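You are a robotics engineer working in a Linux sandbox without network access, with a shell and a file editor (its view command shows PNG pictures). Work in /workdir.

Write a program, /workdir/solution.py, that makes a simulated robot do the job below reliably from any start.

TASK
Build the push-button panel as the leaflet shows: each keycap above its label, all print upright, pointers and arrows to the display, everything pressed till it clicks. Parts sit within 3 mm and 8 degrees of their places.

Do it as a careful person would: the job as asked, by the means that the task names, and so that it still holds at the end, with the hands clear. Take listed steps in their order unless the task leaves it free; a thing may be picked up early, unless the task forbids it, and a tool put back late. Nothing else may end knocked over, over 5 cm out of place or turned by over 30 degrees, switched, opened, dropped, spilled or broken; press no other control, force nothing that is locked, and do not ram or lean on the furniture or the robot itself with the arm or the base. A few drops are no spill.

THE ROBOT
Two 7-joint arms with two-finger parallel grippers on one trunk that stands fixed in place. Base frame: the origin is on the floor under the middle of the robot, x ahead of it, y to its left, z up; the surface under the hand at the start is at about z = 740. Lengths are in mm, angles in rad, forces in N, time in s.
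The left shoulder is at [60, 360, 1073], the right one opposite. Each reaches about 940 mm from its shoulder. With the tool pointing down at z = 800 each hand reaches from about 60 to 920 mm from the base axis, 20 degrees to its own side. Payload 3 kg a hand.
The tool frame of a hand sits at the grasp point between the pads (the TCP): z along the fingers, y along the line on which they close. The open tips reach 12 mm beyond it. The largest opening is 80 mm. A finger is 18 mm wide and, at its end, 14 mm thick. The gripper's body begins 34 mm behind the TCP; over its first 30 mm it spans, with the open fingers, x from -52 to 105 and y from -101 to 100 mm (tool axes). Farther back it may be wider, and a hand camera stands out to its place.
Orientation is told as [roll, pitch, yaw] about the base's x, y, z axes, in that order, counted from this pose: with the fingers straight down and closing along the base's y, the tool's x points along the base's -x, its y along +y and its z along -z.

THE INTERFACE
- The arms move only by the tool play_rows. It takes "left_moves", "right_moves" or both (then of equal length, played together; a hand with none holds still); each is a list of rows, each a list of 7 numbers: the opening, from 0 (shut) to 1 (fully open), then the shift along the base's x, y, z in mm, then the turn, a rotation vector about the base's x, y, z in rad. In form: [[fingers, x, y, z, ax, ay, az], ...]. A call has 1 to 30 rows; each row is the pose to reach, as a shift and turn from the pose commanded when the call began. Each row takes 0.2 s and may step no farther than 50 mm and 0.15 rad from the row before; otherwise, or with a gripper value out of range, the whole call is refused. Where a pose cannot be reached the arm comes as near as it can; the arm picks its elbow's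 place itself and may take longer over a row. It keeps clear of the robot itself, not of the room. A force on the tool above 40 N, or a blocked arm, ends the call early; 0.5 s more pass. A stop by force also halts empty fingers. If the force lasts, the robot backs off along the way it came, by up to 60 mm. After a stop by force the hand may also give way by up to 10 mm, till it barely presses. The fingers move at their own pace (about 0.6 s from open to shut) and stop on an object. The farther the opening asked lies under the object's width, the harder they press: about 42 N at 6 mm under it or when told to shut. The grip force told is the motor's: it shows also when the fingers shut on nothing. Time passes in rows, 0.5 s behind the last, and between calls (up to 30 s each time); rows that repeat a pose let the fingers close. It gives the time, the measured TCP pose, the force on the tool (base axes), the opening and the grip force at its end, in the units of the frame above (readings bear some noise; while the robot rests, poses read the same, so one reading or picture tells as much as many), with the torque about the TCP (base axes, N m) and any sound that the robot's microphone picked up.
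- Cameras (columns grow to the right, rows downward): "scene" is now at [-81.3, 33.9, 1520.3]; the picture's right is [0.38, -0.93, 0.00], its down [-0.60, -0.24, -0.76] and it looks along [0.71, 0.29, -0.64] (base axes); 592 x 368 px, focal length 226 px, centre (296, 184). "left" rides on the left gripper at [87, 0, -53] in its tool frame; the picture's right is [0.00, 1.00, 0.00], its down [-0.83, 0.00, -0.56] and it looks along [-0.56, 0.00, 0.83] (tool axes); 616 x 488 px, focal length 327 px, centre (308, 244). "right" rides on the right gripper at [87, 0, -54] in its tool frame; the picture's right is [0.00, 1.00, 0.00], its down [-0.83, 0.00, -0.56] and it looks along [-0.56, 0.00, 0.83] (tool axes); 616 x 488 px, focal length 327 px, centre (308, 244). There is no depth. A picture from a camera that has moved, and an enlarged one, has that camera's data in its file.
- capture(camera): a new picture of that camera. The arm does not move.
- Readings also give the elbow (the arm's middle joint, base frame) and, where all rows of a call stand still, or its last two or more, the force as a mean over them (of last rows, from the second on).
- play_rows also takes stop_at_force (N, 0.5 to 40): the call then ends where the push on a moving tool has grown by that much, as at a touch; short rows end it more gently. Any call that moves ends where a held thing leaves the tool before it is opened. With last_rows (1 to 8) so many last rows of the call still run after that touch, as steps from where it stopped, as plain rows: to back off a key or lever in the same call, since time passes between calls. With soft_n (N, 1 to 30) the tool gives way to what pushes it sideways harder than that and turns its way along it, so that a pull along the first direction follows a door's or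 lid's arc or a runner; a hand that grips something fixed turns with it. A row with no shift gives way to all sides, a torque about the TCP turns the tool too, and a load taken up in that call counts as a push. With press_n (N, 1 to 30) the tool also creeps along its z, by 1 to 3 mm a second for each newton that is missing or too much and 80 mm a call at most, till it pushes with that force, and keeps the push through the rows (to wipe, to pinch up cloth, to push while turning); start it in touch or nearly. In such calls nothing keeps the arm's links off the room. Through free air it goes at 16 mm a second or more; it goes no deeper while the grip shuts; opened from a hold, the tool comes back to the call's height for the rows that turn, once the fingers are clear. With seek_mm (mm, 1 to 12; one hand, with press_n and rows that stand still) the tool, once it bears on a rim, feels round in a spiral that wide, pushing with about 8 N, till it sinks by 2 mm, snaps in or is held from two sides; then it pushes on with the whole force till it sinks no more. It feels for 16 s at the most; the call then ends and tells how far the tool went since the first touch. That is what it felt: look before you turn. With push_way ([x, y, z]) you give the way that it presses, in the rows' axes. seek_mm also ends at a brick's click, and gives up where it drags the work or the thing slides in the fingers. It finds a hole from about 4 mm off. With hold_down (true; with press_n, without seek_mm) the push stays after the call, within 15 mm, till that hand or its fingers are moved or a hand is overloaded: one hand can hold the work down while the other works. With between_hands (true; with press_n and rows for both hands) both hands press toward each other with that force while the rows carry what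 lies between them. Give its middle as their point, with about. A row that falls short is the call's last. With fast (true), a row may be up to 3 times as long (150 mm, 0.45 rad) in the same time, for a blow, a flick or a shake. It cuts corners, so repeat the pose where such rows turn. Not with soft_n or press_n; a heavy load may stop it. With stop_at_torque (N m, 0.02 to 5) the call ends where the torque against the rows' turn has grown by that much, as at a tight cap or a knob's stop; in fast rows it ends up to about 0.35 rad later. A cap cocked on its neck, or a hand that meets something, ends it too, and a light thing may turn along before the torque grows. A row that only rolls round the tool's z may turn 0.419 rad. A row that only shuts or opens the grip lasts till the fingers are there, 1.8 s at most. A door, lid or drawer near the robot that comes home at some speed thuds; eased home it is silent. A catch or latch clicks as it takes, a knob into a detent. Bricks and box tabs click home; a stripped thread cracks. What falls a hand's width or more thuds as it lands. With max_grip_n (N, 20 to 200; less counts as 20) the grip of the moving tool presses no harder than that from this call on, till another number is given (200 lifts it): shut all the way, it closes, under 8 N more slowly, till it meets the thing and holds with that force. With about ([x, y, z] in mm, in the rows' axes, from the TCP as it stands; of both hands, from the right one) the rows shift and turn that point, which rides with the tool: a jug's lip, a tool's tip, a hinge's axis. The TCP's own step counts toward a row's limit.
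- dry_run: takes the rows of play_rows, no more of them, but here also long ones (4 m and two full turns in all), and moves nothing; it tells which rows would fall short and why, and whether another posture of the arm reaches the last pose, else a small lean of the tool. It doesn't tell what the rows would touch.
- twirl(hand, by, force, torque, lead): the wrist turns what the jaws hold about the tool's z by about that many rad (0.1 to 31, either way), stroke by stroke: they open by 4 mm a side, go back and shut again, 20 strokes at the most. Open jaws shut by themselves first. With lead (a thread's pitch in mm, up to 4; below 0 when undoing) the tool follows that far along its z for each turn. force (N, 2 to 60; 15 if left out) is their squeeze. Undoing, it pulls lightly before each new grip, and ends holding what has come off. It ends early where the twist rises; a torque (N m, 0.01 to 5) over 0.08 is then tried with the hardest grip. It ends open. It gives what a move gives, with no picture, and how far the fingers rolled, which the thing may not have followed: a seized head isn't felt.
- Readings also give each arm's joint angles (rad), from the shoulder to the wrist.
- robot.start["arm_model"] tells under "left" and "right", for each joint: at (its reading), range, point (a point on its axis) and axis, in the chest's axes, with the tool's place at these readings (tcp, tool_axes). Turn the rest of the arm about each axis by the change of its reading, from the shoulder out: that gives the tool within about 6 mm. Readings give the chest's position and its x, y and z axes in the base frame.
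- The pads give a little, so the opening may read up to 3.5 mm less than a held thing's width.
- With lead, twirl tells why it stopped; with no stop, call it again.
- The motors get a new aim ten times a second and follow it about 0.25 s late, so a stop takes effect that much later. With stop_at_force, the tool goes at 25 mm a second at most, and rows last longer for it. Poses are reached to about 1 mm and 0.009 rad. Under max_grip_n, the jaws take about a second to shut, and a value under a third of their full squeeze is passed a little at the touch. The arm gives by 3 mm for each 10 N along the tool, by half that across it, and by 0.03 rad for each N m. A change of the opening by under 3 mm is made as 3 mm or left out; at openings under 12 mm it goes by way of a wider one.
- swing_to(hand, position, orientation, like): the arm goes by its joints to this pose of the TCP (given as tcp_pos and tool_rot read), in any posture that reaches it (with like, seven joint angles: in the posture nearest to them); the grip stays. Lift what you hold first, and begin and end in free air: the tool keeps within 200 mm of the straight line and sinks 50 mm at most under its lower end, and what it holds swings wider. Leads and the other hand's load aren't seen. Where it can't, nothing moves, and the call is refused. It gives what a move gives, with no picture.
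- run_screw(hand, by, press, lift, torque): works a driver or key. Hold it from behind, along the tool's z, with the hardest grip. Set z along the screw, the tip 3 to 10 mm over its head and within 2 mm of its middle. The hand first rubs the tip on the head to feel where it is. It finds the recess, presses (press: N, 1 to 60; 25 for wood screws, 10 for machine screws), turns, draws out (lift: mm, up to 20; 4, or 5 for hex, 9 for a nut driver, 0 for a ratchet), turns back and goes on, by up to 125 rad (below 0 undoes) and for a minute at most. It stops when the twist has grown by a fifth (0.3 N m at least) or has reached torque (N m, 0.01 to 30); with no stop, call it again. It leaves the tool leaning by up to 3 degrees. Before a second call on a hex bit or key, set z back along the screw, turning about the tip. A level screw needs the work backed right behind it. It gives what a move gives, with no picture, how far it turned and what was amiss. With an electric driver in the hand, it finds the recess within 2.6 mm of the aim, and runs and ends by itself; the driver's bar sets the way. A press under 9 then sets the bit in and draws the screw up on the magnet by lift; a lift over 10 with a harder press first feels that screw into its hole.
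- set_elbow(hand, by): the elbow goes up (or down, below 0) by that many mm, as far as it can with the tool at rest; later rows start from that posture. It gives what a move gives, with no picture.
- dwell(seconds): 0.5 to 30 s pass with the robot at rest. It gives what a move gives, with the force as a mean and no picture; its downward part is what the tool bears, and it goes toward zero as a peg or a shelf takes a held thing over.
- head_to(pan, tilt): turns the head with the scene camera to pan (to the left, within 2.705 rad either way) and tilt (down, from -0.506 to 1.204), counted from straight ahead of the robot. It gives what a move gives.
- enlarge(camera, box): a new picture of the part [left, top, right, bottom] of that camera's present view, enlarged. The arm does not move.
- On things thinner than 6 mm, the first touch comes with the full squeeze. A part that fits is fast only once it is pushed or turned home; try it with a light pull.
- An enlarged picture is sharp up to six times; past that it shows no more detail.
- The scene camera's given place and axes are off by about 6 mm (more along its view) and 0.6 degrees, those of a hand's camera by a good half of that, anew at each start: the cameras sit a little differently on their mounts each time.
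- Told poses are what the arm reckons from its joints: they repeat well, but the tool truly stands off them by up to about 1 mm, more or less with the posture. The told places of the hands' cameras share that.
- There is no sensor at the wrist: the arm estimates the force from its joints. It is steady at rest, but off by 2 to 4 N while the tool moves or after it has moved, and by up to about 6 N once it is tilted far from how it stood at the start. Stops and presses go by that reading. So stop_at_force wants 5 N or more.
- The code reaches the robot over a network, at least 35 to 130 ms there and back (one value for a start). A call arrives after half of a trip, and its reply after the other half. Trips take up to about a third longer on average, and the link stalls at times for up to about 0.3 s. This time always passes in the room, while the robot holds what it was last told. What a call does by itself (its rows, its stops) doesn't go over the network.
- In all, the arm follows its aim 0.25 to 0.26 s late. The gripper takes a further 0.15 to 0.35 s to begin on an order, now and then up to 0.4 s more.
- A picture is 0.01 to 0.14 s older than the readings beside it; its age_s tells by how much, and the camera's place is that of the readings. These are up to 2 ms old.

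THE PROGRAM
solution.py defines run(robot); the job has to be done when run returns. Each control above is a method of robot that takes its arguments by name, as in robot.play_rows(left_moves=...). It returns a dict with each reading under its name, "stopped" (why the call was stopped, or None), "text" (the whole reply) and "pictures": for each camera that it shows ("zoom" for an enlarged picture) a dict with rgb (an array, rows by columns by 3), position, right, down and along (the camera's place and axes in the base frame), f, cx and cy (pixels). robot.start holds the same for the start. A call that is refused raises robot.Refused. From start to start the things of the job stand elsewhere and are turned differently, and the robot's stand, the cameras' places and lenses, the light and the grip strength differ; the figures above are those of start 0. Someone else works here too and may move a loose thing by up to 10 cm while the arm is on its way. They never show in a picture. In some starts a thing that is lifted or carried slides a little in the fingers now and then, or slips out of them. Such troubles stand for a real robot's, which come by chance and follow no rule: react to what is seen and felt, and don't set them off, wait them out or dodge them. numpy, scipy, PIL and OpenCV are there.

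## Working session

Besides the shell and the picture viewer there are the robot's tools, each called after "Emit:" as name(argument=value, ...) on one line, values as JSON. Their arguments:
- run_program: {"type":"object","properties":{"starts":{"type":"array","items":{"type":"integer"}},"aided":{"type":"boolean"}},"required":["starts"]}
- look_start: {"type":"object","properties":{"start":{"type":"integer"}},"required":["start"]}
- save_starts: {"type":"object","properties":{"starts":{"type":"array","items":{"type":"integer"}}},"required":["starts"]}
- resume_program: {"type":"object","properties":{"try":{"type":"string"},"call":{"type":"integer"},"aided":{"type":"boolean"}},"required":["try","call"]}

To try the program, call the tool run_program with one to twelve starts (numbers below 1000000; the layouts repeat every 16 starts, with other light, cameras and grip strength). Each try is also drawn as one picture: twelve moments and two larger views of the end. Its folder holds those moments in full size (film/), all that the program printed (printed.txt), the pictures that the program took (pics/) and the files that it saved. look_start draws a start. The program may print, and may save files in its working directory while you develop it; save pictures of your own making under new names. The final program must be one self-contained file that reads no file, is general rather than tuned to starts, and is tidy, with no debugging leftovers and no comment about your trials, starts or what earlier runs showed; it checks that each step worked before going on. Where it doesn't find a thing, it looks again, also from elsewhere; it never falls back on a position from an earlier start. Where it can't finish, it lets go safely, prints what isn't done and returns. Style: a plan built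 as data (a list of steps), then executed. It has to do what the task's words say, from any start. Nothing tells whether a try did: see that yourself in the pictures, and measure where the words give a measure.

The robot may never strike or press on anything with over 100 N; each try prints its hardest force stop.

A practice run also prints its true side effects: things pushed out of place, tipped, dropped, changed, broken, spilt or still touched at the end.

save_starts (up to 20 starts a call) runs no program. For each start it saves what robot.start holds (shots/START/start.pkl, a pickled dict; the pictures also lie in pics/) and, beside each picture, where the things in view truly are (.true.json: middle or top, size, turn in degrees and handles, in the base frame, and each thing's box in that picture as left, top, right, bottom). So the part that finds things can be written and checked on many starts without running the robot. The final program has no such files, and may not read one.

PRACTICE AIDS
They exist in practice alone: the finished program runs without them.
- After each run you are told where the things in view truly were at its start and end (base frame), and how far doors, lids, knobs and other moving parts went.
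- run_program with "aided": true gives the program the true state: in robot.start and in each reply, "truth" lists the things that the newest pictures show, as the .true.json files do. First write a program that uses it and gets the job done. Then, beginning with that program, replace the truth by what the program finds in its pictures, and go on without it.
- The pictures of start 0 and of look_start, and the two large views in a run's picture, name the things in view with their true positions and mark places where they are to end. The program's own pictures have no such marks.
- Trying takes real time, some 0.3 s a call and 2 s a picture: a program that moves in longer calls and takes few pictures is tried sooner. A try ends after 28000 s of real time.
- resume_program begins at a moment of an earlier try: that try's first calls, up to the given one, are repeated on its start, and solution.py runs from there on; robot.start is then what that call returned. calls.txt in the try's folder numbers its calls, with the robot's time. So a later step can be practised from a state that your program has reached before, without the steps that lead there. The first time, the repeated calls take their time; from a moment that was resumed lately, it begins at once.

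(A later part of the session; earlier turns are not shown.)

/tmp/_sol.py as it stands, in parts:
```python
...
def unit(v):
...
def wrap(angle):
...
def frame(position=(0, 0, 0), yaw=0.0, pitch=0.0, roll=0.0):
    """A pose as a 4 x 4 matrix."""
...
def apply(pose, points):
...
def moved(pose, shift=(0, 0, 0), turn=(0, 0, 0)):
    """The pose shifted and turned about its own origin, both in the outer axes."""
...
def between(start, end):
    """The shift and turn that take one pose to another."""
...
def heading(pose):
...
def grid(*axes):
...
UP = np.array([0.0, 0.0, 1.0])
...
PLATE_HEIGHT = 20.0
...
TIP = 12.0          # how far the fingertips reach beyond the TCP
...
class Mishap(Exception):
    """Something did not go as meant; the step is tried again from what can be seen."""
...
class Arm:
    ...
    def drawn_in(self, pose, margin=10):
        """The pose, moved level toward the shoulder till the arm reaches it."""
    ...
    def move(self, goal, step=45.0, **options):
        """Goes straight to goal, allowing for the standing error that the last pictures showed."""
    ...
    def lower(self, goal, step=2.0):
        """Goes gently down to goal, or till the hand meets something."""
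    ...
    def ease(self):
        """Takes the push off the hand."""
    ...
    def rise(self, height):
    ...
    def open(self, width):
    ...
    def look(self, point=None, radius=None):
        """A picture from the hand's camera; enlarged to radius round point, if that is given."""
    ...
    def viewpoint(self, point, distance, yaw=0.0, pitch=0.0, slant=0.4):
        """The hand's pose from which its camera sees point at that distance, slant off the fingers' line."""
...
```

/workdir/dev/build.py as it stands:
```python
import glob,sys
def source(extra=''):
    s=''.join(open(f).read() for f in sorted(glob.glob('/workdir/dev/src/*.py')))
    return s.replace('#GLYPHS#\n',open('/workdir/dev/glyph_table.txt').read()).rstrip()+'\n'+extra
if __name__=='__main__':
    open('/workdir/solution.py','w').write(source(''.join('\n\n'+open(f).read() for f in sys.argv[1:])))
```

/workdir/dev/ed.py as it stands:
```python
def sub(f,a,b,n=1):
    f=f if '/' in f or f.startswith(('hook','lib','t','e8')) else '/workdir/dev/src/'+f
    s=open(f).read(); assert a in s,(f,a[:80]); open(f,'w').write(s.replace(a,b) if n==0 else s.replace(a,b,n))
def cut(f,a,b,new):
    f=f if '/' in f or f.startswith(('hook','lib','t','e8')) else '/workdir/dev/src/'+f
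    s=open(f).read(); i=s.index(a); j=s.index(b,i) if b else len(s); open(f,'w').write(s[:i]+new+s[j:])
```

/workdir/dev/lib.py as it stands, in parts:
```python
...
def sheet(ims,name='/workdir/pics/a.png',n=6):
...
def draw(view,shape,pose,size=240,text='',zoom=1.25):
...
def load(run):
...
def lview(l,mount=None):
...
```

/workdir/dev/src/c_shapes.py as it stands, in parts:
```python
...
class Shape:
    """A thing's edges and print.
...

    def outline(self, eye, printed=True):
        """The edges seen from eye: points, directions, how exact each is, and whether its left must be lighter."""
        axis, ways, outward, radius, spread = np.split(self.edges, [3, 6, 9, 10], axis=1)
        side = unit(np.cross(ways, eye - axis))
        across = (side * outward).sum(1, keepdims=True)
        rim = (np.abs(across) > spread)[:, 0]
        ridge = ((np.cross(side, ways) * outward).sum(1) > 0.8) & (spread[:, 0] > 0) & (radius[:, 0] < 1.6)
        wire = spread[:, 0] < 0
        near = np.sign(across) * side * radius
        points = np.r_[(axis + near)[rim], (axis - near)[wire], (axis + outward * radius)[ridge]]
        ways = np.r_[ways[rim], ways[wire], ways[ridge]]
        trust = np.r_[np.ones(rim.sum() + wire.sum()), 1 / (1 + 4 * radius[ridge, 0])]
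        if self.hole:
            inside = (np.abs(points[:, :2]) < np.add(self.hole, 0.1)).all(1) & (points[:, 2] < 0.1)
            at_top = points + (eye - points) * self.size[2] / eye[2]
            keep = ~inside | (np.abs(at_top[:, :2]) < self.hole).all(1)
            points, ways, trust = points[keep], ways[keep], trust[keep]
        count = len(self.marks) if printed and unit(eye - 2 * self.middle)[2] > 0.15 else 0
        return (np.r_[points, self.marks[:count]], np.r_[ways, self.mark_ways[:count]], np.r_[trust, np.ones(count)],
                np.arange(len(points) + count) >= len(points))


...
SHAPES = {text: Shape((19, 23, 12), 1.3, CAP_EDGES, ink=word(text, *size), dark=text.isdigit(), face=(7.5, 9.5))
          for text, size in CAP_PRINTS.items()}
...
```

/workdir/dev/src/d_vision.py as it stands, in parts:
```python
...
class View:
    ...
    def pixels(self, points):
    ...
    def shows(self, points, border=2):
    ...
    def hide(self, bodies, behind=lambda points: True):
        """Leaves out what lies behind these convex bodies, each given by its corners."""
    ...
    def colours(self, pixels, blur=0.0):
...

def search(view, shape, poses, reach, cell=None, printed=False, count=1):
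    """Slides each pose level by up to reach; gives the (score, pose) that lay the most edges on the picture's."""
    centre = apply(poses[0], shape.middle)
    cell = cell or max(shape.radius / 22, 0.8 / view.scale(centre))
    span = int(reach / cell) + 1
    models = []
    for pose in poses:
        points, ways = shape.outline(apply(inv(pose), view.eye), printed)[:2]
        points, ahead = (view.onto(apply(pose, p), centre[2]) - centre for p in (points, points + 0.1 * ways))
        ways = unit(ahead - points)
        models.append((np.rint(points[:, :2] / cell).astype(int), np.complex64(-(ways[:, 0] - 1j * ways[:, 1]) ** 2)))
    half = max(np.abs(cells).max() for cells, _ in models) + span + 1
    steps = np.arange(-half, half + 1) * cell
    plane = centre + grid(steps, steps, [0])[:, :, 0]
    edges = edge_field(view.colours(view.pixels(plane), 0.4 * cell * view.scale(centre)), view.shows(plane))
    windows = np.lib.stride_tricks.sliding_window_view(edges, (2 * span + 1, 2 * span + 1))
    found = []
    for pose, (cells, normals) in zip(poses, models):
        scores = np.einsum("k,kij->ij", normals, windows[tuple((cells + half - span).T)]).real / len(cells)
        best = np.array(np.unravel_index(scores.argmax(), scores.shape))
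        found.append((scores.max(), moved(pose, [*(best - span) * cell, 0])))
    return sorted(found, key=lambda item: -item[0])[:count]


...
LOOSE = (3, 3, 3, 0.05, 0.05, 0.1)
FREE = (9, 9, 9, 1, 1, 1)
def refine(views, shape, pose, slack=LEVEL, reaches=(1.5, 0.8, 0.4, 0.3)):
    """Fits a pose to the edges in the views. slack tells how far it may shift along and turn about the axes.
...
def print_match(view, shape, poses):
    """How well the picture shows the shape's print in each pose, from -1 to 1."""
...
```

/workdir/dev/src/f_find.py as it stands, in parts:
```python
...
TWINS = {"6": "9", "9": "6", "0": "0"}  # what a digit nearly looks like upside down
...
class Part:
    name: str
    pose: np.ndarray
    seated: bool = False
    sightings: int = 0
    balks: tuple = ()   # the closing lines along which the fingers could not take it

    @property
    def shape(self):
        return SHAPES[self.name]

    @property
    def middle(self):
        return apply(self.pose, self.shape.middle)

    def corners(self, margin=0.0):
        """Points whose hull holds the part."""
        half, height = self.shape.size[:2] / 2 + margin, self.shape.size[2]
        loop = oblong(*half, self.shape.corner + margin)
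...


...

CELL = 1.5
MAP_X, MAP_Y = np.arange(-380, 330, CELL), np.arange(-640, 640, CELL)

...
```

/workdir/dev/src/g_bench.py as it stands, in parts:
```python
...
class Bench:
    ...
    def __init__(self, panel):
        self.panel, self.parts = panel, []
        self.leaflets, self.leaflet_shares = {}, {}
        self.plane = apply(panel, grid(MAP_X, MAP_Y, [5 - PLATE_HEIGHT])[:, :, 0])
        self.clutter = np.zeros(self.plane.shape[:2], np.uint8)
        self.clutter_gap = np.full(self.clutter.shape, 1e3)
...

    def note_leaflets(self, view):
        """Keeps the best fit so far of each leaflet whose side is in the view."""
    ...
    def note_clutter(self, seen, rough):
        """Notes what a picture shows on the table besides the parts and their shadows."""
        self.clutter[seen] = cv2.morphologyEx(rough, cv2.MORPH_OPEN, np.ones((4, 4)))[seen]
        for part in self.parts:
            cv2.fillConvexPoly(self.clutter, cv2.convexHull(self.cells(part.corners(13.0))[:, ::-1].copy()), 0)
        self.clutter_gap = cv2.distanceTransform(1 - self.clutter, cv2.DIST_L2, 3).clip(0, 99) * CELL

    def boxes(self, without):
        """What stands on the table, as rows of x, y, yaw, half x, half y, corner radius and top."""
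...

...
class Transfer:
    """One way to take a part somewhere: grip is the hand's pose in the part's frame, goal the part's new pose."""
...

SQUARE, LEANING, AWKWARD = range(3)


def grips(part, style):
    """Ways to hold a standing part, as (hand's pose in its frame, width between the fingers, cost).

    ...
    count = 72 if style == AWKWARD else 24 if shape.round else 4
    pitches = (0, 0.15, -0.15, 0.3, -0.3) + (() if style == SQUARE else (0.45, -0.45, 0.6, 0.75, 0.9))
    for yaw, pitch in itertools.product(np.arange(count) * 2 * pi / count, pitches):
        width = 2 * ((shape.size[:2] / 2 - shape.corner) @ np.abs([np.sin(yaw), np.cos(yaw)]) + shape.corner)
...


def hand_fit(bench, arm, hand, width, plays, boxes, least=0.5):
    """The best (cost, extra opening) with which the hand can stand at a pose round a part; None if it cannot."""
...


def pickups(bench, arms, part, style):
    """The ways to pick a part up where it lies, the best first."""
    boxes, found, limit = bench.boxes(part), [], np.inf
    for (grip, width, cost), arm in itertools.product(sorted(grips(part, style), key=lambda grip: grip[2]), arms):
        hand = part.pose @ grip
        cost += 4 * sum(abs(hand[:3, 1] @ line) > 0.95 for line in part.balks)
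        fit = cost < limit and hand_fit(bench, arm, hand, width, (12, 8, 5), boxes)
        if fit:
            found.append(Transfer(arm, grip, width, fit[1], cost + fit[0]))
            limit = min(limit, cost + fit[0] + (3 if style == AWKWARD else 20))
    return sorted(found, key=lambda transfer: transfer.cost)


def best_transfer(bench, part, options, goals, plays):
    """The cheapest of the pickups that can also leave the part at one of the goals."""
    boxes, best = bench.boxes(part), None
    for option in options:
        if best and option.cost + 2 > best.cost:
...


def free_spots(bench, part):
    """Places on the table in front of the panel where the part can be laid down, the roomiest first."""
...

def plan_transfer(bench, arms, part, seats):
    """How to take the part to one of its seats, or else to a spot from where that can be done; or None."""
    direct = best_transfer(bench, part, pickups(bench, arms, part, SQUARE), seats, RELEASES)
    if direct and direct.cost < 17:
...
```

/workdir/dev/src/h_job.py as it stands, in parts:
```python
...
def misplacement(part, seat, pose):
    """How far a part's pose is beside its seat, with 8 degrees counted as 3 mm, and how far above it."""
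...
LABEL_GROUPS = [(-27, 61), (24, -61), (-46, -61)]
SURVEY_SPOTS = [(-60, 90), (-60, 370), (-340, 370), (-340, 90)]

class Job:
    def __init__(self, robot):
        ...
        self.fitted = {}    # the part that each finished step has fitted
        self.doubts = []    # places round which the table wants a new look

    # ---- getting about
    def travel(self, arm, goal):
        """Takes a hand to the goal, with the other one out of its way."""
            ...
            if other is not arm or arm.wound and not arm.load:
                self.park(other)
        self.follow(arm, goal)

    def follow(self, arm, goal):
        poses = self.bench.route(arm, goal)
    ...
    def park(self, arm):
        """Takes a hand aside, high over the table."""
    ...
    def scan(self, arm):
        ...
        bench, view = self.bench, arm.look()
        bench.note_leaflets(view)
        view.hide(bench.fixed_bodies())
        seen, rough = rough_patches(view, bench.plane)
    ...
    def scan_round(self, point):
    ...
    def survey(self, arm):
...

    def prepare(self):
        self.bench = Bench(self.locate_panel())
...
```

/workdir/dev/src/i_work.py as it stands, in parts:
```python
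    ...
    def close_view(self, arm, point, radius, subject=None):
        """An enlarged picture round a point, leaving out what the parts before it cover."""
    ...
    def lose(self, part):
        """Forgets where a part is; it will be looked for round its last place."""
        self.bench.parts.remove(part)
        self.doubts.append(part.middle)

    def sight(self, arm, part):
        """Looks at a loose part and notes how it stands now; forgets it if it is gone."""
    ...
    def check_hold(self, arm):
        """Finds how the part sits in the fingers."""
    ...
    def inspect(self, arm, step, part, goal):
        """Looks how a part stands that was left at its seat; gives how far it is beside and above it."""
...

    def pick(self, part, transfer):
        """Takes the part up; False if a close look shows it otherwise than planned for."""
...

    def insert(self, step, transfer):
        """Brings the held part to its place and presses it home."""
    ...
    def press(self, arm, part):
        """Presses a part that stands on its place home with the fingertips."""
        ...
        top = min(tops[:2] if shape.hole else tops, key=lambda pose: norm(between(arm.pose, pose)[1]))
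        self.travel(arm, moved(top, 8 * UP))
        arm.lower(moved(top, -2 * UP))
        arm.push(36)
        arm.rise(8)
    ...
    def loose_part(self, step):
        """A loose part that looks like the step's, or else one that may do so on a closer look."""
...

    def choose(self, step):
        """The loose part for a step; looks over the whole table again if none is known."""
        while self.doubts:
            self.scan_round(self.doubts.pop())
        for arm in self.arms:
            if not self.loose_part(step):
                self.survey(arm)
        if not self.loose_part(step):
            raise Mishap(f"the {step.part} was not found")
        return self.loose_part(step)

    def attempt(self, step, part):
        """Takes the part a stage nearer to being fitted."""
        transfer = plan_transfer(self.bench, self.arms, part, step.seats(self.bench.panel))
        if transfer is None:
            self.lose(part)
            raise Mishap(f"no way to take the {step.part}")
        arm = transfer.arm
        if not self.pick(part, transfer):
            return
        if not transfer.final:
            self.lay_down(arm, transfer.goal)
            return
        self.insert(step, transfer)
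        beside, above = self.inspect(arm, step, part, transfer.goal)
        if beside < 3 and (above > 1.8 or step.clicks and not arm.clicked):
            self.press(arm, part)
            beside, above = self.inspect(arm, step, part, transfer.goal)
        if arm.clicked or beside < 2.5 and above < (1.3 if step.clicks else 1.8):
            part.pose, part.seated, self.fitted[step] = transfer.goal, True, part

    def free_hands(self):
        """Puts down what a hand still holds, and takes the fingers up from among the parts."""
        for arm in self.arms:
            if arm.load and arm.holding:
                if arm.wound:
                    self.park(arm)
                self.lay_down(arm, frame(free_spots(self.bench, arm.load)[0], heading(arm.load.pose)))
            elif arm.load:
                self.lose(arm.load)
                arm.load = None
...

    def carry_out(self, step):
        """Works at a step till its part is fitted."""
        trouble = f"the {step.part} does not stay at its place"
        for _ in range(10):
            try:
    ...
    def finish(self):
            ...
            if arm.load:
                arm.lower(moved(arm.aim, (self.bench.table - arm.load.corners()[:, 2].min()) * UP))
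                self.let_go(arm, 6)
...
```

Emit:
run_program(starts=[15,4])

```text
start 15: the program ran to its end; ended at 744 s after 465 calls; force stops 0; side effects: none; picture: runs/027_start15/film.png
truly, at the start (base frame, mm): time dial ring middle [389.0, 270.0, 744.0], turned 50.0 degrees; power dial ring middle [487.0, 246.0, 744.0], turned 95.0 degrees; button spring middle [548.0, 192.0, 746.0], turned 31.0 degrees; seven keycap middle [482.0, 33.0, 746.0], turned -110.0 degrees; start keycap middle [721.0, -191.0, 746.0], turned -30.0 degrees; two keycap middle [674.0, -235.0, 746.0], turned -59.0 degrees; four keycap middle [509.0, 103.0, 746.0], turned 56.0 degrees; nine keycap middle [407.0, -14.0, 746.0], turned -55.0 degrees; zero keycap middle [775.0, -291.0, 746.0], turned -150.0 degrees; stop keycap middle [459.0, 184.0, 746.0], turned -31.0 degrees; one keycap middle [714.0, -85.0, 746.0], turned 95.0 degrees; six keycap middle [618.0, -132.0, 746.0], turned -74.0 degrees; three keycap middle [541.0, -15.0, 746.0], turned -165.0 degrees; eight keycap middle [767.0, -99.0, 746.0], turned 54.0 degrees; five keycap middle [485.0, -131.0, 746.0], turned 63.0 degrees; pointer knob middle [588.0, 348.0, 749.0], turned 81.0 degrees
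truly, at the end (base frame, mm): time dial ring middle [683.0, 46.0, 767.0], turned -81.0 degrees; power dial ring middle [620.0, 270.0, 748.0], turned -117.0 degrees; button spring middle [649.0, 107.0, 766.0], turned 104.0 degrees; seven keycap middle [674.0, 32.0, 777.0], turned -84.0 degrees; start keycap middle [660.0, -54.0, 749.0], turned 176.0 degrees; two keycap middle [603.0, 65.0, 768.0], turned -95.0 degrees; four keycap middle [597.0, 122.0, 769.0], turned -57.0 degrees; nine keycap middle [647.0, 25.0, 769.0], turned -71.0 degrees; zero keycap middle [642.0, -79.0, 746.0], turned -20.0 degrees; stop keycap middle [672.0, -11.0, 769.0], turned -120.0 degrees; one keycap middle [721.0, 80.0, 770.0], turned -88.0 degrees; six keycap middle [683.0, 87.0, 771.0], turned -55.0 degrees; three keycap middle [670.0, 112.0, 766.0], turned 150.0 degrees; eight keycap middle [629.0, 71.0, 773.0], turned 149.0 degrees; five keycap middle [677.0, 56.0, 776.0], turned -84.0 degrees; pointer knob middle [633.0, 140.0, 769.0], turned -82.0 degrees

start 4: the program ran to its end; ended at 657 s after 548 calls; force stops 0; side effects: none; picture: runs/027_start4/film.png
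truly, at the start (base frame, mm): time dial ring middle [880.0, 339.0, 744.0], turned -156.0 degrees; power dial ring middle [519.0, 192.0, 744.0], turned -66.0 degrees; button spring middle [753.0, 185.0, 746.0], turned 35.0 degrees; seven keycap middle [554.0, -275.0, 746.0], turned 33.0 degrees; start keycap middle [440.0, 29.0, 746.0], turned 78.0 degrees; two keycap middle [649.0, -385.0, 746.0], turned -148.0 degrees; four keycap middle [705.0, -221.0, 746.0], turned -115.0 degrees; nine keycap middle [392.0, -345.0, 746.0], turned -78.0 degrees; zero keycap middle [873.0, -272.0, 746.0], turned 52.0 degrees; stop keycap middle [502.0, -1.0, 746.0], turned 44.0 degrees; one keycap middle [597.0, -176.0, 746.0], turned 175.0 degrees; six keycap middle [779.0, -192.0, 746.0], turned -67.0 degrees; three keycap middle [750.0, -288.0, 746.0], turned -13.0 degrees; eight keycap middle [639.0, -257.0, 746.0], turned -120.0 degrees; five keycap middle [588.0, -322.0, 746.0], turned 89.0 degrees; pointer knob middle [783.0, -20.0, 749.0], turned -75.0 degrees
truly, at the end (base frame, mm): time dial ring middle [665.0, 96.0, 764.0], turned -90.0 degrees; power dial ring middle [665.0, 36.0, 764.0], turned -90.0 degrees; button spring middle [608.0, 66.0, 766.0], turned 13.0 degrees; seven keycap middle [731.0, 16.0, 771.0], turned -172.0 degrees; start keycap middle [486.0, 40.0, 746.0], turned -83.0 degrees; two keycap middle [721.0, -56.0, 769.0], turned -90.0 degrees; four keycap middle [638.0, -55.0, 770.0], turned 81.0 degrees; nine keycap middle [651.0, -92.0, 770.0], turned -91.0 degrees; zero keycap middle [873.0, -272.0, 746.0], turned 52.0 degrees; stop keycap middle [595.0, -56.0, 767.0], turned -144.0 degrees; one keycap middle [721.0, -20.0, 769.0], turned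 -90.0 degrees; six keycap middle [622.0, -6.0, 769.0], turned -1.0 degrees; three keycap middle [720.0, -92.0, 769.0], turned -90.0 degrees; eight keycap middle [670.0, -31.0, 766.0], turned -83.0 degrees; five keycap middle [665.0, -69.0, 769.0], turned -116.0 degrees; pointer knob middle [666.0, 96.0, 778.0], turned -90.0 degrees
```

```bash
cd /workdir/dev; cat > t40.py <<'E'
from lib import *
ims=[]
for r in sys.argv[1:]:
    D=load(r)
    for d in D['drops']:
        l=D['log'][d['looks'][0]]; im=l['pic']['rgb'][::-1,::-1]; im=np.uint8((cv2.resize(im,(308,244),interpolation=cv2.INTER_AREA)/255)**.7*255)
        cv2.putText(im,d['name'],(3,15),0,.55,(255,255,0),2); ims.append(im)
sheet(ims,n=5)
E
python t40.py 027_start15 027_start4
```

```text
(no output)
```

View /workdir/pics/a.png

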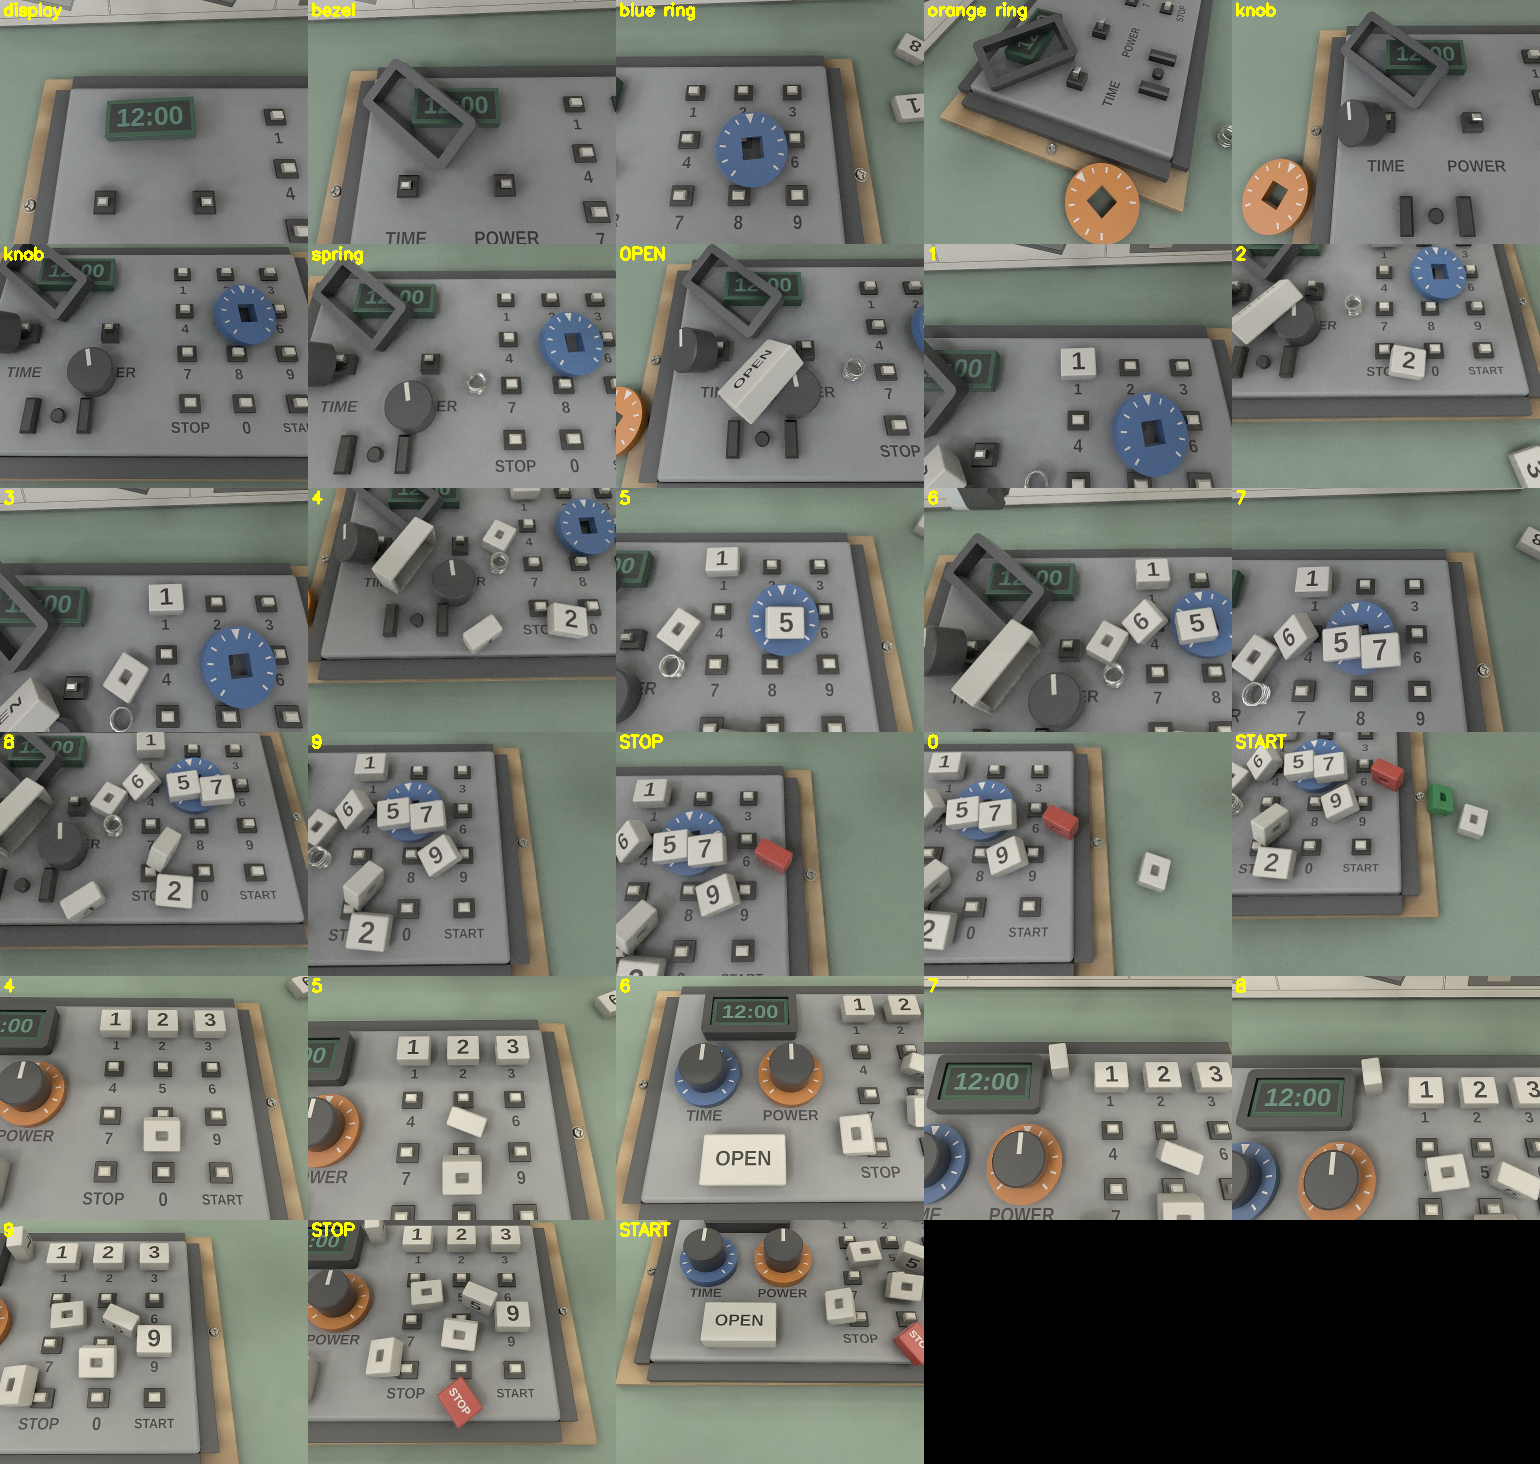

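```bash
cd /workdir/dev; cp -r src /workdir/dev/src_before_fallen; python - <<'E'
from ed import *
sub('d_vision.py','''def search(view, shape, poses, reach, cell=None, printed=False, count=1):
    """Slides each pose level by up to reach; gives the (score, pose) that lay the most edges on the picture's."""
''','''def slide(view, shape, poses, reach, cell=None, printed=False):
    """Slides each pose level by up to reach, to where most edges lie on the picture's; gives (score, pose) pairs."""
''')
sub('d_vision.py','''    return sorted(found, key=lambda item: -item[0])[:count]
''','''    return found


def search(view, shape, poses, reach, cell=None, printed=False, count=1):
    """The best few of the slid poses."""
    return sorted(slide(view, shape, poses, reach, cell, printed), key=lambda item: -item[0])[:count]
''')
sub('c_shapes.py','''    def outline(self, eye, printed=True):''','''    def facing(self, eye):
        """How squarely the top faces the eye, from -1 to 1."""
        return unit(eye - 2 * self.middle)[2]

    def outline(self, eye, printed=True):''')
sub('c_shapes.py','unit(eye - 2 * self.middle)[2] > 0.15','self.facing(eye) > 0.15')
sub('f_find.py','''CELL = 1.5
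''','''def find_fallen(views, shape, near, reach):
    """The pose of a shape that lies anyhow near a point, by its body alone, and how much of it the views bear out."""
    body = Shape(shape.size, shape.corner, shape.edges)
    turns = grid(np.arange(20) * pi / 20, np.arange(-6, 7) * pi / 12, np.arange(12) * pi / 12).reshape(-1, 3)
    poses = [frame(near, *turn) @ frame(-body.middle) for turn in turns]
    sightings = zip(*(slide(view, body, poses, reach, body.radius / 12) for view in views))
    fits = []
    for sighting in sorted(sightings, key=lambda sighting: -sum(score for score, _ in sighting))[:40]:
        middles = np.array([apply(pose, body.middle) for _, pose in sighting])
        across = np.array([np.eye(3) - np.outer(ray, ray) for ray in unit(middles - [view.eye for view in views])])
        crossing = np.linalg.solve(across.sum(0), np.einsum("kij,kj->i", across, middles))
        pose = moved(sighting[0][1], crossing - middles[0])
        fits.append(refine(views, body, pose, FREE, (3, 2, 1.5, 1, 0.6, 0.4)))
    return max(fits, key=lambda fit: fit[1])


def right_way_up(views, shape, pose):
    """The pose or the same turned over: the one whose print the views show, or else hide."""
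    sides = [pose, pose @ frame(2 * shape.middle, roll=pi)]
    if not shape.ink:
        return max(sides, key=lambda side: side[2, 2])
    for view, side in itertools.product(views, sides):
        if shape.facing(apply(inv(side), view.eye)) > 0.25:
            turns = [side @ frame(yaw=2 * pi * k / shape.folds) for k in range(shape.folds)]
            for k in np.argsort(-print_match(view, shape, turns))[:2]:
                if print_match(view, shape, [refine([view], shape, turns[k], LOOSE)[0]])[0] > 0.55:
                    return turns[k]
    return min(sides, key=lambda side: max(shape.facing(apply(inv(side), view.eye)) for view in views))


def new_spots(before, now, plane, radius):
    """The three points of a plane round which a view shows most that an earlier one from the same place does not."""
    old, new = (np.log(view.colours(view.pixels(plane)) + 20) for view in (before, now))
    seen, near = before.shows(plane) & now.shows(plane), np.ones((3, 3))
    new -= np.median((new - old)[seen], axis=0)
    change = np.maximum(new - cv2.dilate(old, near), cv2.erode(old, near) - new).max(2).clip(0, 0.4)
    contrast = cv2.morphologyEx(new, cv2.MORPH_GRADIENT, np.ones((5, 5))).max(2)
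    weight = cv2.GaussianBlur(np.minimum(change, contrast) * seen, (0, 0), 0.7 * radius / CELL)
    for _ in range(3):
        row, column = np.unravel_index(weight.argmax(), weight.shape)
        yield plane[row, column]
        cv2.circle(weight, (int(column), int(row)), int(1.5 * radius / CELL), 0, -1)


CELL = 1.5
''')
E
cat > t41.py <<'E'
from lib import *
ims=[]
for r in sys.argv[1:]:
    D=load(r); T={}
    for i,d in enumerate(D['drops']):
        views=[lview(D['log'][n]) for n in d['looks']]; sh=SHAPES[d['name']]
        near=TRUE[r][i] if 0 else None
E
python - <<'E'
from lib import *
END={'027_start15':{'display':(717,166,767),'bezel':(720,190,775),'blue ring':(683,46,767),'orange ring':(620,270,748),'knob':(633,140,769),'spring':(649,107,766),'1':(721,80,770),'2':(603,65,768),'3':(670,112,766),'4':(597,122,769),'5':(677,56,776),'6':(683,87,771),'7':(674,32,777),'8':(629,71,773),'9':(647,25,769),'STOP':(672,-11,769),'0':(642,-79,746),'START':(660,-54,749),'OPEN':(645,165,778)},
'027_start4':{'4':(638,-55,770),'5':(665,-69,769),'6':(622,-6,769),'7':(731,16,771),'8':(670,-31,766),'9':(651,-92,770),'STOP':(595,-56,767)}}
pickle.dump(END,open('/tmp/end.pkl','wb'))
E
cat > t41.py <<'E'
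from lib import *
END=pickle.load(open('/tmp/end.pkl','rb')); rng=np.random.default_rng(0); ims=[]
r=sys.argv[1]; D=load(r)
for i,d in enumerate(D['drops']):
    if d['name'] not in END[r] or len(sys.argv)>3 and d['name'] not in sys.argv[3:]: continue
    views=[lview(D['log'][n]) for n in d['looks']]; sh=SHAPES[d['name']]; t=np.array(END[r][d['name']])
    for v in views: v.hide([Part(n,p).corners(1.0) for n,p,_ in d['parts']])
    t0=time.time(); pose,share=find_fallen(views,sh,t+rng.uniform(-6,6,3),16); pose=right_way_up(views,sh,pose)
    txt='%s %.2f t%.0f'%(d['name'],share,np.degrees(np.arccos(pose[2,2]))); print(txt,len(views),(apply(pose,sh.middle)-t).round(),round(time.time()-t0),flush=True)
    ims+=[draw(v,sh,pose,170,txt,1.5) for v in (views+views)[:3]]
sheet(ims,sys.argv[2],n=9)
E
(python t41.py 027_start15 /workdir/pics/a.png > /tmp/a.txt 2>&1 & python t41.py 027_start4 /workdir/pics/b.png > /tmp/b.txt 2>&1; wait); cat /tmp/a.txt /tmp/b.txt
```

```text
display 0.83 t6 3 [0. 3. 2.] 4
bezel 0.63 t21 3 [-8.  1. -2.] 5
blue ring 0.89 t17 3 [-5. -9.  4.] 5
orange ring 0.87 t9 2 [ 0.  0. -0.] 3
knob 0.29 t97 3 [-2. -1. -7.] 6
knob 0.72 t2 3 [ 2.  6. -0.] 6
spring 0.59 t5 3 [ 3. -3.  3.] 28
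OPEN 0.83 t46 3 [-2.  3. -1.] 5
1 0.95 t1 3 [-0.  1.  1.] 7
2 0.78 t7 3 [ 3. -0. -1.] 7
3 0.67 t177 3 [ 2. -6.  0.] 6
4 0.76 t90 3 [ 0.  0. -0.] 7
5 0.43 t118 3 [-6. -7. 21.] 7
6 0.72 t32 3 [1. 1. 0.] 7
7 0.75 t7 3 [-1.  1.  1.] 7
8 0.72 t90 3 [0. 0. 1.] 7
9 0.87 t22 3 [ 2. -1.  1.] 7
STOP 0.86 t89 3 [0. 1. 2.] 7
0 0.78 t179 3 [ 0. -0.  0.] 7
START 0.78 t159 3 [ 2. -0. -0.] 6
4 0.65 t152 3 [-1. -2. -1.] 6
5 0.86 t106 3 [3. 9. 1.] 6
6 0.69 t157 3 [-0. -0.  2.] 7
7 0.77 t91 3 [ 0. -1.  0.] 7
8 0.89 t179 3 [-0. -0.  0.] 7
9 0.85 t0 3 [-1. -1. -0.] 7
STOP 0.82 t8 3 [-1. -1. -0.] 7
```

View /workdir/pics/a.png

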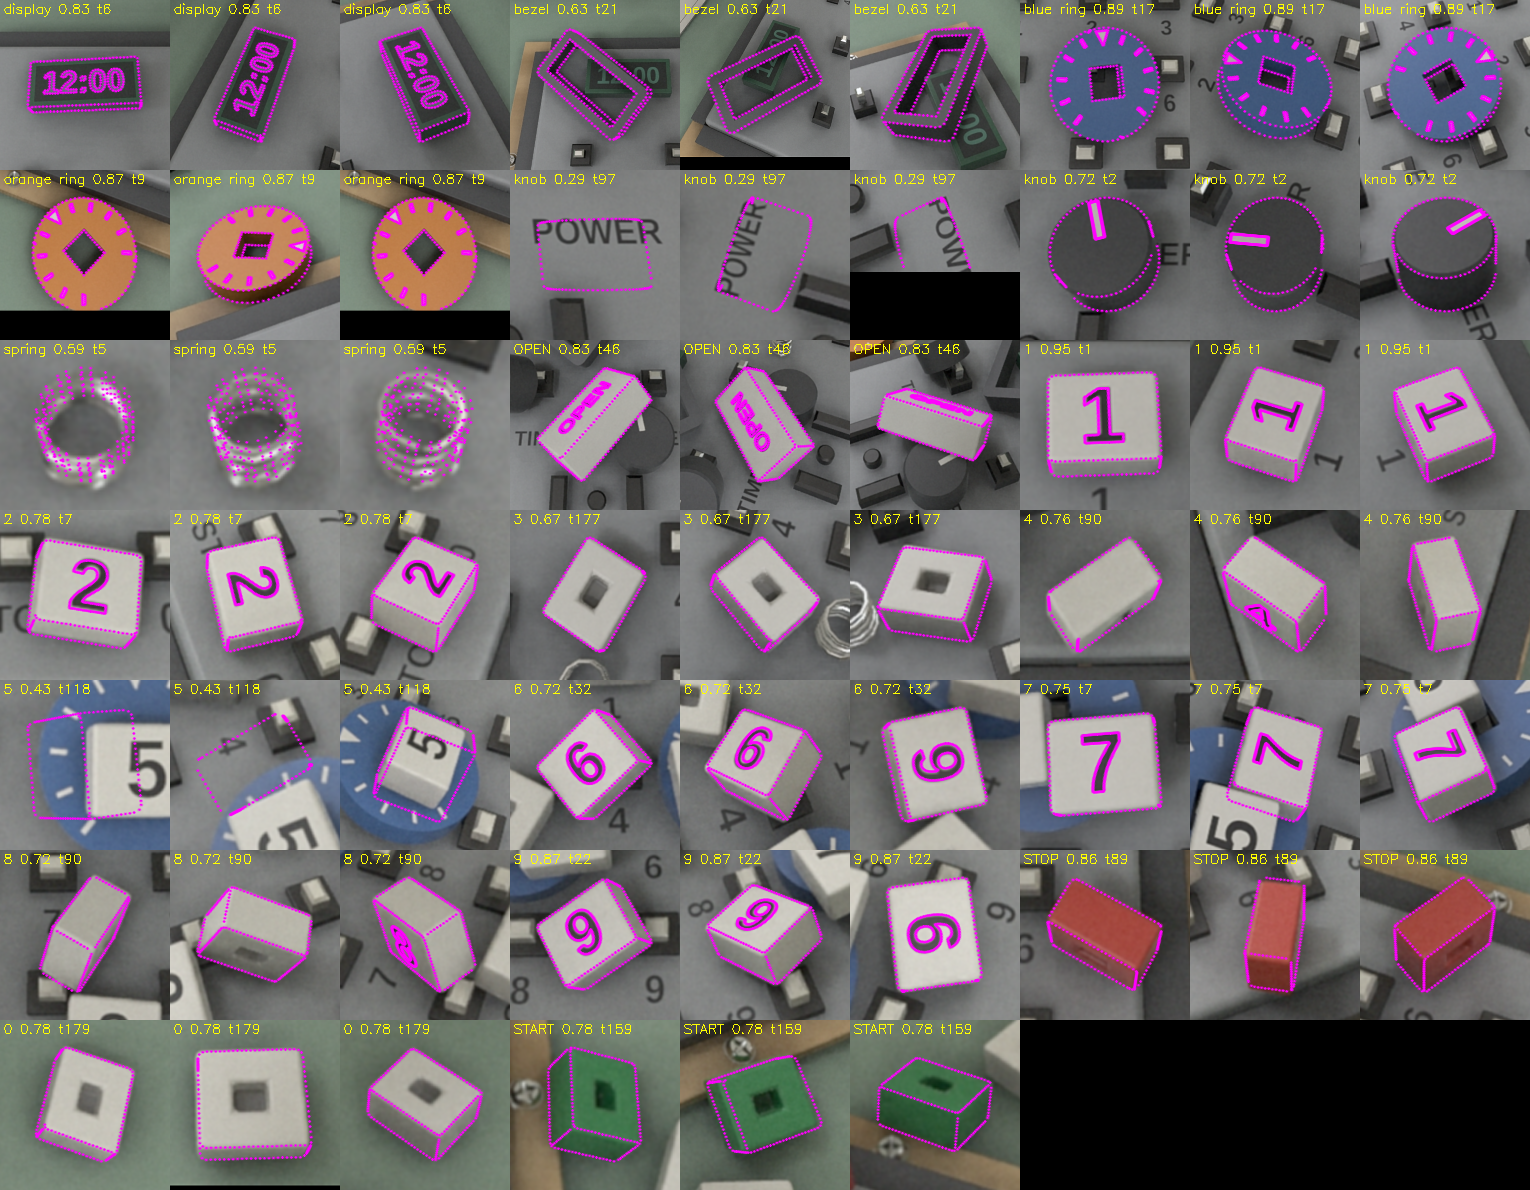

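```bash
cd /workdir/dev; python - <<'E'
from ed import *
# ---- find
sub('f_find.py','''    balks: tuple = ()   # the closing lines along which the fingers could not take it
''','''    pressed: bool = False
''')
sub('f_find.py','''    def corners(self, margin=0.0):''','''    @property
    def foot(self):
        """The point under its middle at the level of its lowest corner."""
        return np.array([*self.middle[:2], self.corners()[:, 2].min()])

    @property
    def tilt(self):
        return np.arccos(np.clip(self.pose[2, 2], -1, 1))

    def corners(self, margin=0.0):''')
sub('f_find.py','reach, body.radius / 12)','reach, max(0.8, body.radius / 12))')
sub('f_find.py','''seen, near = before.shows(plane) & now.shows(plane), np.ones((3, 3))''','''seen, near = now.shows(plane), np.ones((3, 3))''')
# ---- bench
sub('g_bench.py','''        self.leaflets, self.leaflet_shares = {}, {}
''','''        self.leaflets, self.leaflet_shares = {}, {}
        self.balks = []     # the hand's poses in which the fingers failed to take a part
''')
sub('g_bench.py','''        self.clutter[seen] = cv2.morphologyEx(rough, cv2.MORPH_OPEN, np.ones((4, 4)))[seen]
        for part in self.parts:
''','''        self.clutter[seen] = cv2.morphologyEx(rough, cv2.MORPH_OPEN, np.ones((4, 4)))[seen]
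        self.clear_round_parts()

    def clear_round_parts(self):
        for part in self.parts:
''')
sub('g_bench.py','''    def boxes(self, without):''','''    def stands(self, part):
        """Whether the part stands upright on the table."""
        return part.tilt < 0.08 and part.pose[2, 3] < self.table + 3.5

    def lacks(self, name):
        """Whether fewer parts of that look are known than the panel takes."""
        alike = sum(part.name in (name, TWINS.get(name)) for part in self.parts)
        return alike < (2 if name in ("knob", "6", "9") else 1)

    def boxes(self, without):''')
sub('g_bench.py','''SQUARE, LEANING, AWKWARD = range(3)
''','''SQUARE, LEANING, AWKWARD, FALLEN = range(4)
PITCHES = (0, 0.15, -0.15, 0.3, -0.3, 0.45, -0.45, 0.6, 0.75, 0.9)
''')
sub('g_bench.py','''    pitches = (0, 0.15, -0.15, 0.3, -0.3) + (() if style == SQUARE else (0.45, -0.45, 0.6, 0.75, 0.9))
''','''    pitches = PITCHES[:5] if style == SQUARE else PITCHES
''')
sub('g_bench.py','''def hand_fit(''','''def fallen_grips(part):
    """Ways to hold a part that lies anyhow, given like those of a standing one."""
    for yaw in np.arange(48) * pi / 24:
        line = frame(yaw=yaw)[:3, 1]
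        x, y, z = np.abs(line @ part.pose[:3, :3])
        askew = np.arccos(min(1, max(z, np.hypot(x, y) if part.shape.round else max(x, y))))
        width = np.ptp(part.corners() @ line)
        for pitch, depth in itertools.product(PITCHES, (6, 3, 0, -2.5)) if askew < 0.65 and width < 76 else ():
            hand = frame(part.middle, yaw, pitch) @ frame((0, 0, TIP - depth))
            yield inv(part.pose) @ hand, width, 15 * askew + 3 * abs(pitch) + 3 * 0.7 ** depth + width / 25


def hand_fit(''')
cut('g_bench.py','def pickups(','def best_transfer','''def pickups(bench, arms, part, style):
    """The ways to pick a part up where it lies, the best first."""
    boxes, found, limit = bench.boxes(part), [], np.inf
    ways = sorted(fallen_grips(part) if style == FALLEN else grips(part, style), key=lambda way: way[2])
    plays = (12, 8, 5, 3) if style == FALLEN else (12, 8, 5)
    for (grip, width, cost), arm in itertools.product(ways, arms):
        hand = part.pose @ grip
        cost += 4 * sum(norm(balk[:3, 3] - hand[:3, 3]) < 15 and abs(balk[:3, 1] @ hand[:3, 1]) > 0.95
                        for balk in bench.balks)
        fit = cost < limit and hand_fit(bench, arm, hand, width, plays, boxes)
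        if fit:
            found.append(Transfer(arm, grip, width, fit[1], cost + fit[0]))
            limit = min(limit, cost + fit[0] + (3 if style == AWKWARD else 20))
    return sorted(found, key=lambda transfer: transfer.cost)


''')
sub('g_bench.py','''def plan_transfer(bench, arms, part, seats):
    """How to take the part to one of its seats, or else to a spot from where that can be done; or None."""
''','''def plan_righting(bench, arms, part):
    """How to take a fallen part to a free spot and leave it there as nearly upright as can be; or None."""
    spot, choices = free_spots(bench, part)[0], []
    for option, pitch in itertools.product(pickups(bench, arms, part, FALLEN), PITCHES):
        turned = replace(part, pose=frame(pitch=pitch) @ inv(option.grip))
        choices.append((option.cost + 3 * abs(pitch) + 20 * max(0.2, turned.tilt), option, turned))
    for _, option, turned in sorted(choices, key=lambda choice: choice[0]):
        goals = [frame(spot + 2.5 * UP, k * pi / 4) @ moved(turned.pose, -turned.foot) for k in range(8)]
        if relay := best_transfer(bench, part, [option], goals, (10,)):
            return relay
    return None


def plan_transfer(bench, arms, part, seats):
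    """How to take the part to one of its seats, or else to a spot from where that can be done; or None."""
    if not bench.stands(part):
        return plan_righting(bench, arms, part)
''')
# ---- job
sub('h_job.py','SURVEY_SPOTS = [(-60, 90), (-60, 370), (-340, 370), (-340, 90)]','SURVEY_SPOTS = [(-60, 90), (-60, 370), (-340, 370), (-340, 90), (-190, 70)]')
sub('h_job.py','''        self.doubts = []    # places round which the table wants a new look
''','''        self.lost = None    # the part that was last lost, as it was then
        self.overviews = [] # for each picture of the first survey: the arm, the hand's pose, the view
        self.busy = None    # the arm that was last at work
''')
sub('h_job.py','''                self.park(other)
        self.follow(arm, goal)
''','''                self.park(other)
        self.busy = arm
        self.follow(arm, goal)
''')
sub('h_job.py','''        bench.note_leaflets(view)
''','''        if len(self.overviews) < 2 * len(SURVEY_SPOTS):
            self.overviews.append((arm, arm.aim, view))
        bench.note_leaflets(view)
''')
sub('h_job.py','''    def prepare(self):''','''    def look_round(self, arm, point, radius):
        """Close views of a point from up to three sides, without the known parts."""
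        views = []
        for yaw in (0, 1.3, -1.3, 2.5, -2.5):
            with suppress(Mishap):
                self.travel(arm, arm.drawn_in(arm.viewpoint(point, 180, -arm.hand * yaw, 0, 0.55)))
                views.append(self.close_view(arm, point, radius))
            if len(views) == 3:
                break
        return views

    def search_fallen(self, lost):
        """Looks for a part that lies anyhow, where things have changed round the place at which it was lost."""
        bench, shape = self.bench, lost.shape
        arm, hand, before = min(self.overviews, key=lambda item: norm(item[2].eye + (130, 0, 0) - lost.middle))
        arm.opening = 80.0
        self.travel(arm, hand)
        now = arm.look()
        now.hide([part.corners(1.5) for part in bench.parts])
        over_panel = (np.abs(grid(MAP_X, MAP_Y)) < (88, 132)).all(2, keepdims=True)
        surface = bench.plane + (4 + PLATE_HEIGHT * over_panel) * UP
        surface[norm(surface[..., :2] - lost.middle[:2], axis=2) > 150] = now.eye + UP
        for spot in new_spots(before, now, surface, shape.radius):
            views = self.look_round(arm, spot, shape.radius + 22)
            pose, share = find_fallen(views, shape, spot, 18) if len(views) > 1 else (None, 0)
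            if share > 0.55:
                bench.parts.append(Part(lost.name, right_way_up(views, shape, pose)))
                bench.clear_round_parts()
                return

    def prepare(self):''')
# ---- work
sub('i_work.py','''        self.doubts.append(part.middle)

    def sight''','''        self.lost = part

    def sight''')
cut('i_work.py','    def pick(self','    def insert(','''    def as_planned(self, part, transfer):
        """Whether a close look shows a standing part as the transfer takes it to be."""
        name, planned = part.name, part.pose
        self.sight(transfer.arm, part)
        shift, turn = between(planned, part.pose)
        if name == "spring":
            spin, turn = frame(yaw=turn[2]), 0 * turn
            transfer.grip, transfer.goal = inv(spin) @ transfer.grip, transfer.goal @ spin
        return part.name == name and norm(shift) < 3 and norm(turn) < 0.08

    def pick(self, part, transfer):
        """Takes the part up; False if the transfer has to be planned anew."""
        arm, size, standing = transfer.arm, part.shape.size, self.bench.stands(part)
        arm.opening = transfer.width + transfer.play
        hand = part.pose @ transfer.grip
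        self.travel(arm, moved(hand, (28 + 90 * max(0, hand[2, 0])) * UP))
        if standing and not self.as_planned(part, transfer):
            return False
        hand = part.pose @ transfer.grip
        arm.move(moved(hand, (np.ptp(part.corners()[:, 2]) + 3) * UP))
        arm.lower(hand, 3.0)
        narrow = transfer.width if transfer.final else min(size[:2] if standing else size)
        blocked = norm(between(arm.pose, hand)[0]) > 2.2
        if not blocked:
            arm.open(narrow - 7)
        if blocked or not narrow - 3.5 < arm.width < transfer.width + 1.5:
            self.bench.balks.append(hand)
            self.lose(part)
            raise Mishap(f"the fingers did not get round the {part.name}")
        if standing and not transfer.final and not part.shape.round and np.abs(size[:2] - arm.width).min() < 2:
            part.pose = part.pose @ frame(yaw=wrap(4 * heading(transfer.grip)) / 4)
        hold = inv(arm.pose) @ part.pose
        hold[1, 3] -= apply(hold, part.shape.middle)[1]
        arm.load, arm.hold, part.pressed = part, hold, False
        return True

    def let_go(self, arm, play):
        arm.load = None
        arm.open(arm.width + 1 + play)
        arm.rise(28)

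    def lay_down(self, arm, goal):
        """Leaves the held part on the table."""
        part = arm.load
        self.travel(arm, moved(goal, 20 * UP) @ inv(arm.hold))
        if part.tilt < 0.05:
            with suppress(Mishap):
                self.check_hold(arm)
        arm.lower(moved(goal, -2 * UP) @ inv(arm.hold))
        arm.ease()
        self.let_go(arm, 10)
        if part.tilt < 0.1:
            part.pose = frame((*part.pose[:2, 3], self.bench.table), heading(part.pose))
        else:
            self.lose(part)

''')
sub('i_work.py','''        self.travel(arm, moved(top, 8 * UP))
''','''        self.travel(arm, moved(top, 8 * UP))
        arm.clicked, part.pressed = False, True
''')
cut('i_work.py','    def choose(','    def carry_out','''    def choose(self, step):
        """The loose part for a step. Looks for a lost part first, and over the whole table if none is known."""
        if self.lost and self.bench.lacks(self.lost.name):
            self.scan_round(self.lost.middle)
            if self.bench.lacks(self.lost.name):
                self.search_fallen(self.lost)
        for arm in self.arms:
            if not self.loose_part(step):
                self.survey(arm)
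        if not self.loose_part(step):
            raise Mishap(f"the {step.part} was not found")
        return self.loose_part(step)

    def attempt(self, step, part):
        """Takes the part a stage nearer to being fitted."""
        seats = step.seats(self.bench.panel)
        seat = min(seats, key=lambda seat: misplacement(part, seat, part.pose))
        if misplacement(part, seat, part.pose)[0] < 3.5 and not part.pressed:
            self.press(self.busy, part)
        else:
            transfer = plan_transfer(self.bench, self.arms, part, seats)
            if transfer is None:
                self.lose(part)
                raise Mishap(f"no way to take the {step.part}")
            if not self.pick(part, transfer):
                return
            if not transfer.final:
                self.lay_down(transfer.arm, transfer.goal)
                return
            self.insert(step, transfer)
            seat = transfer.goal
        beside, above = self.inspect(self.busy, step, part, seat)
        home = part.pressed and above < 1.3 if step.clicks else above < 1.8
        if self.busy.clicked or home and beside < 2.5:
            part.pose, part.seated, self.fitted[step] = seat, True, part

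    def free_hands(self):
        """Puts down what a hand still holds, and takes the fingers up from among the parts."""
        for arm in self.arms:
            if arm.load and arm.holding:
                if arm.wound:
                    self.park(arm)
                self.lay_down(arm, moved(arm.load.pose, free_spots(self.bench, arm.load)[0] - arm.load.foot))
            elif arm.load:
                self.lose(arm.load)
                arm.load = None
            if arm.pose[2, 3] < self.bench.table + 55:
                arm.open(max(arm.width + 3, arm.opening))
                arm.rise(28)

''')
sub('i_work.py','for _ in range(10):','for _ in range(14):')
sub('i_work.py','(self.bench.table - arm.load.corners()[:, 2].min()) * UP','(self.bench.table - arm.load.foot[2]) * UP')
E
grep -n "doubts" src/*
```

```text
(no output)
```

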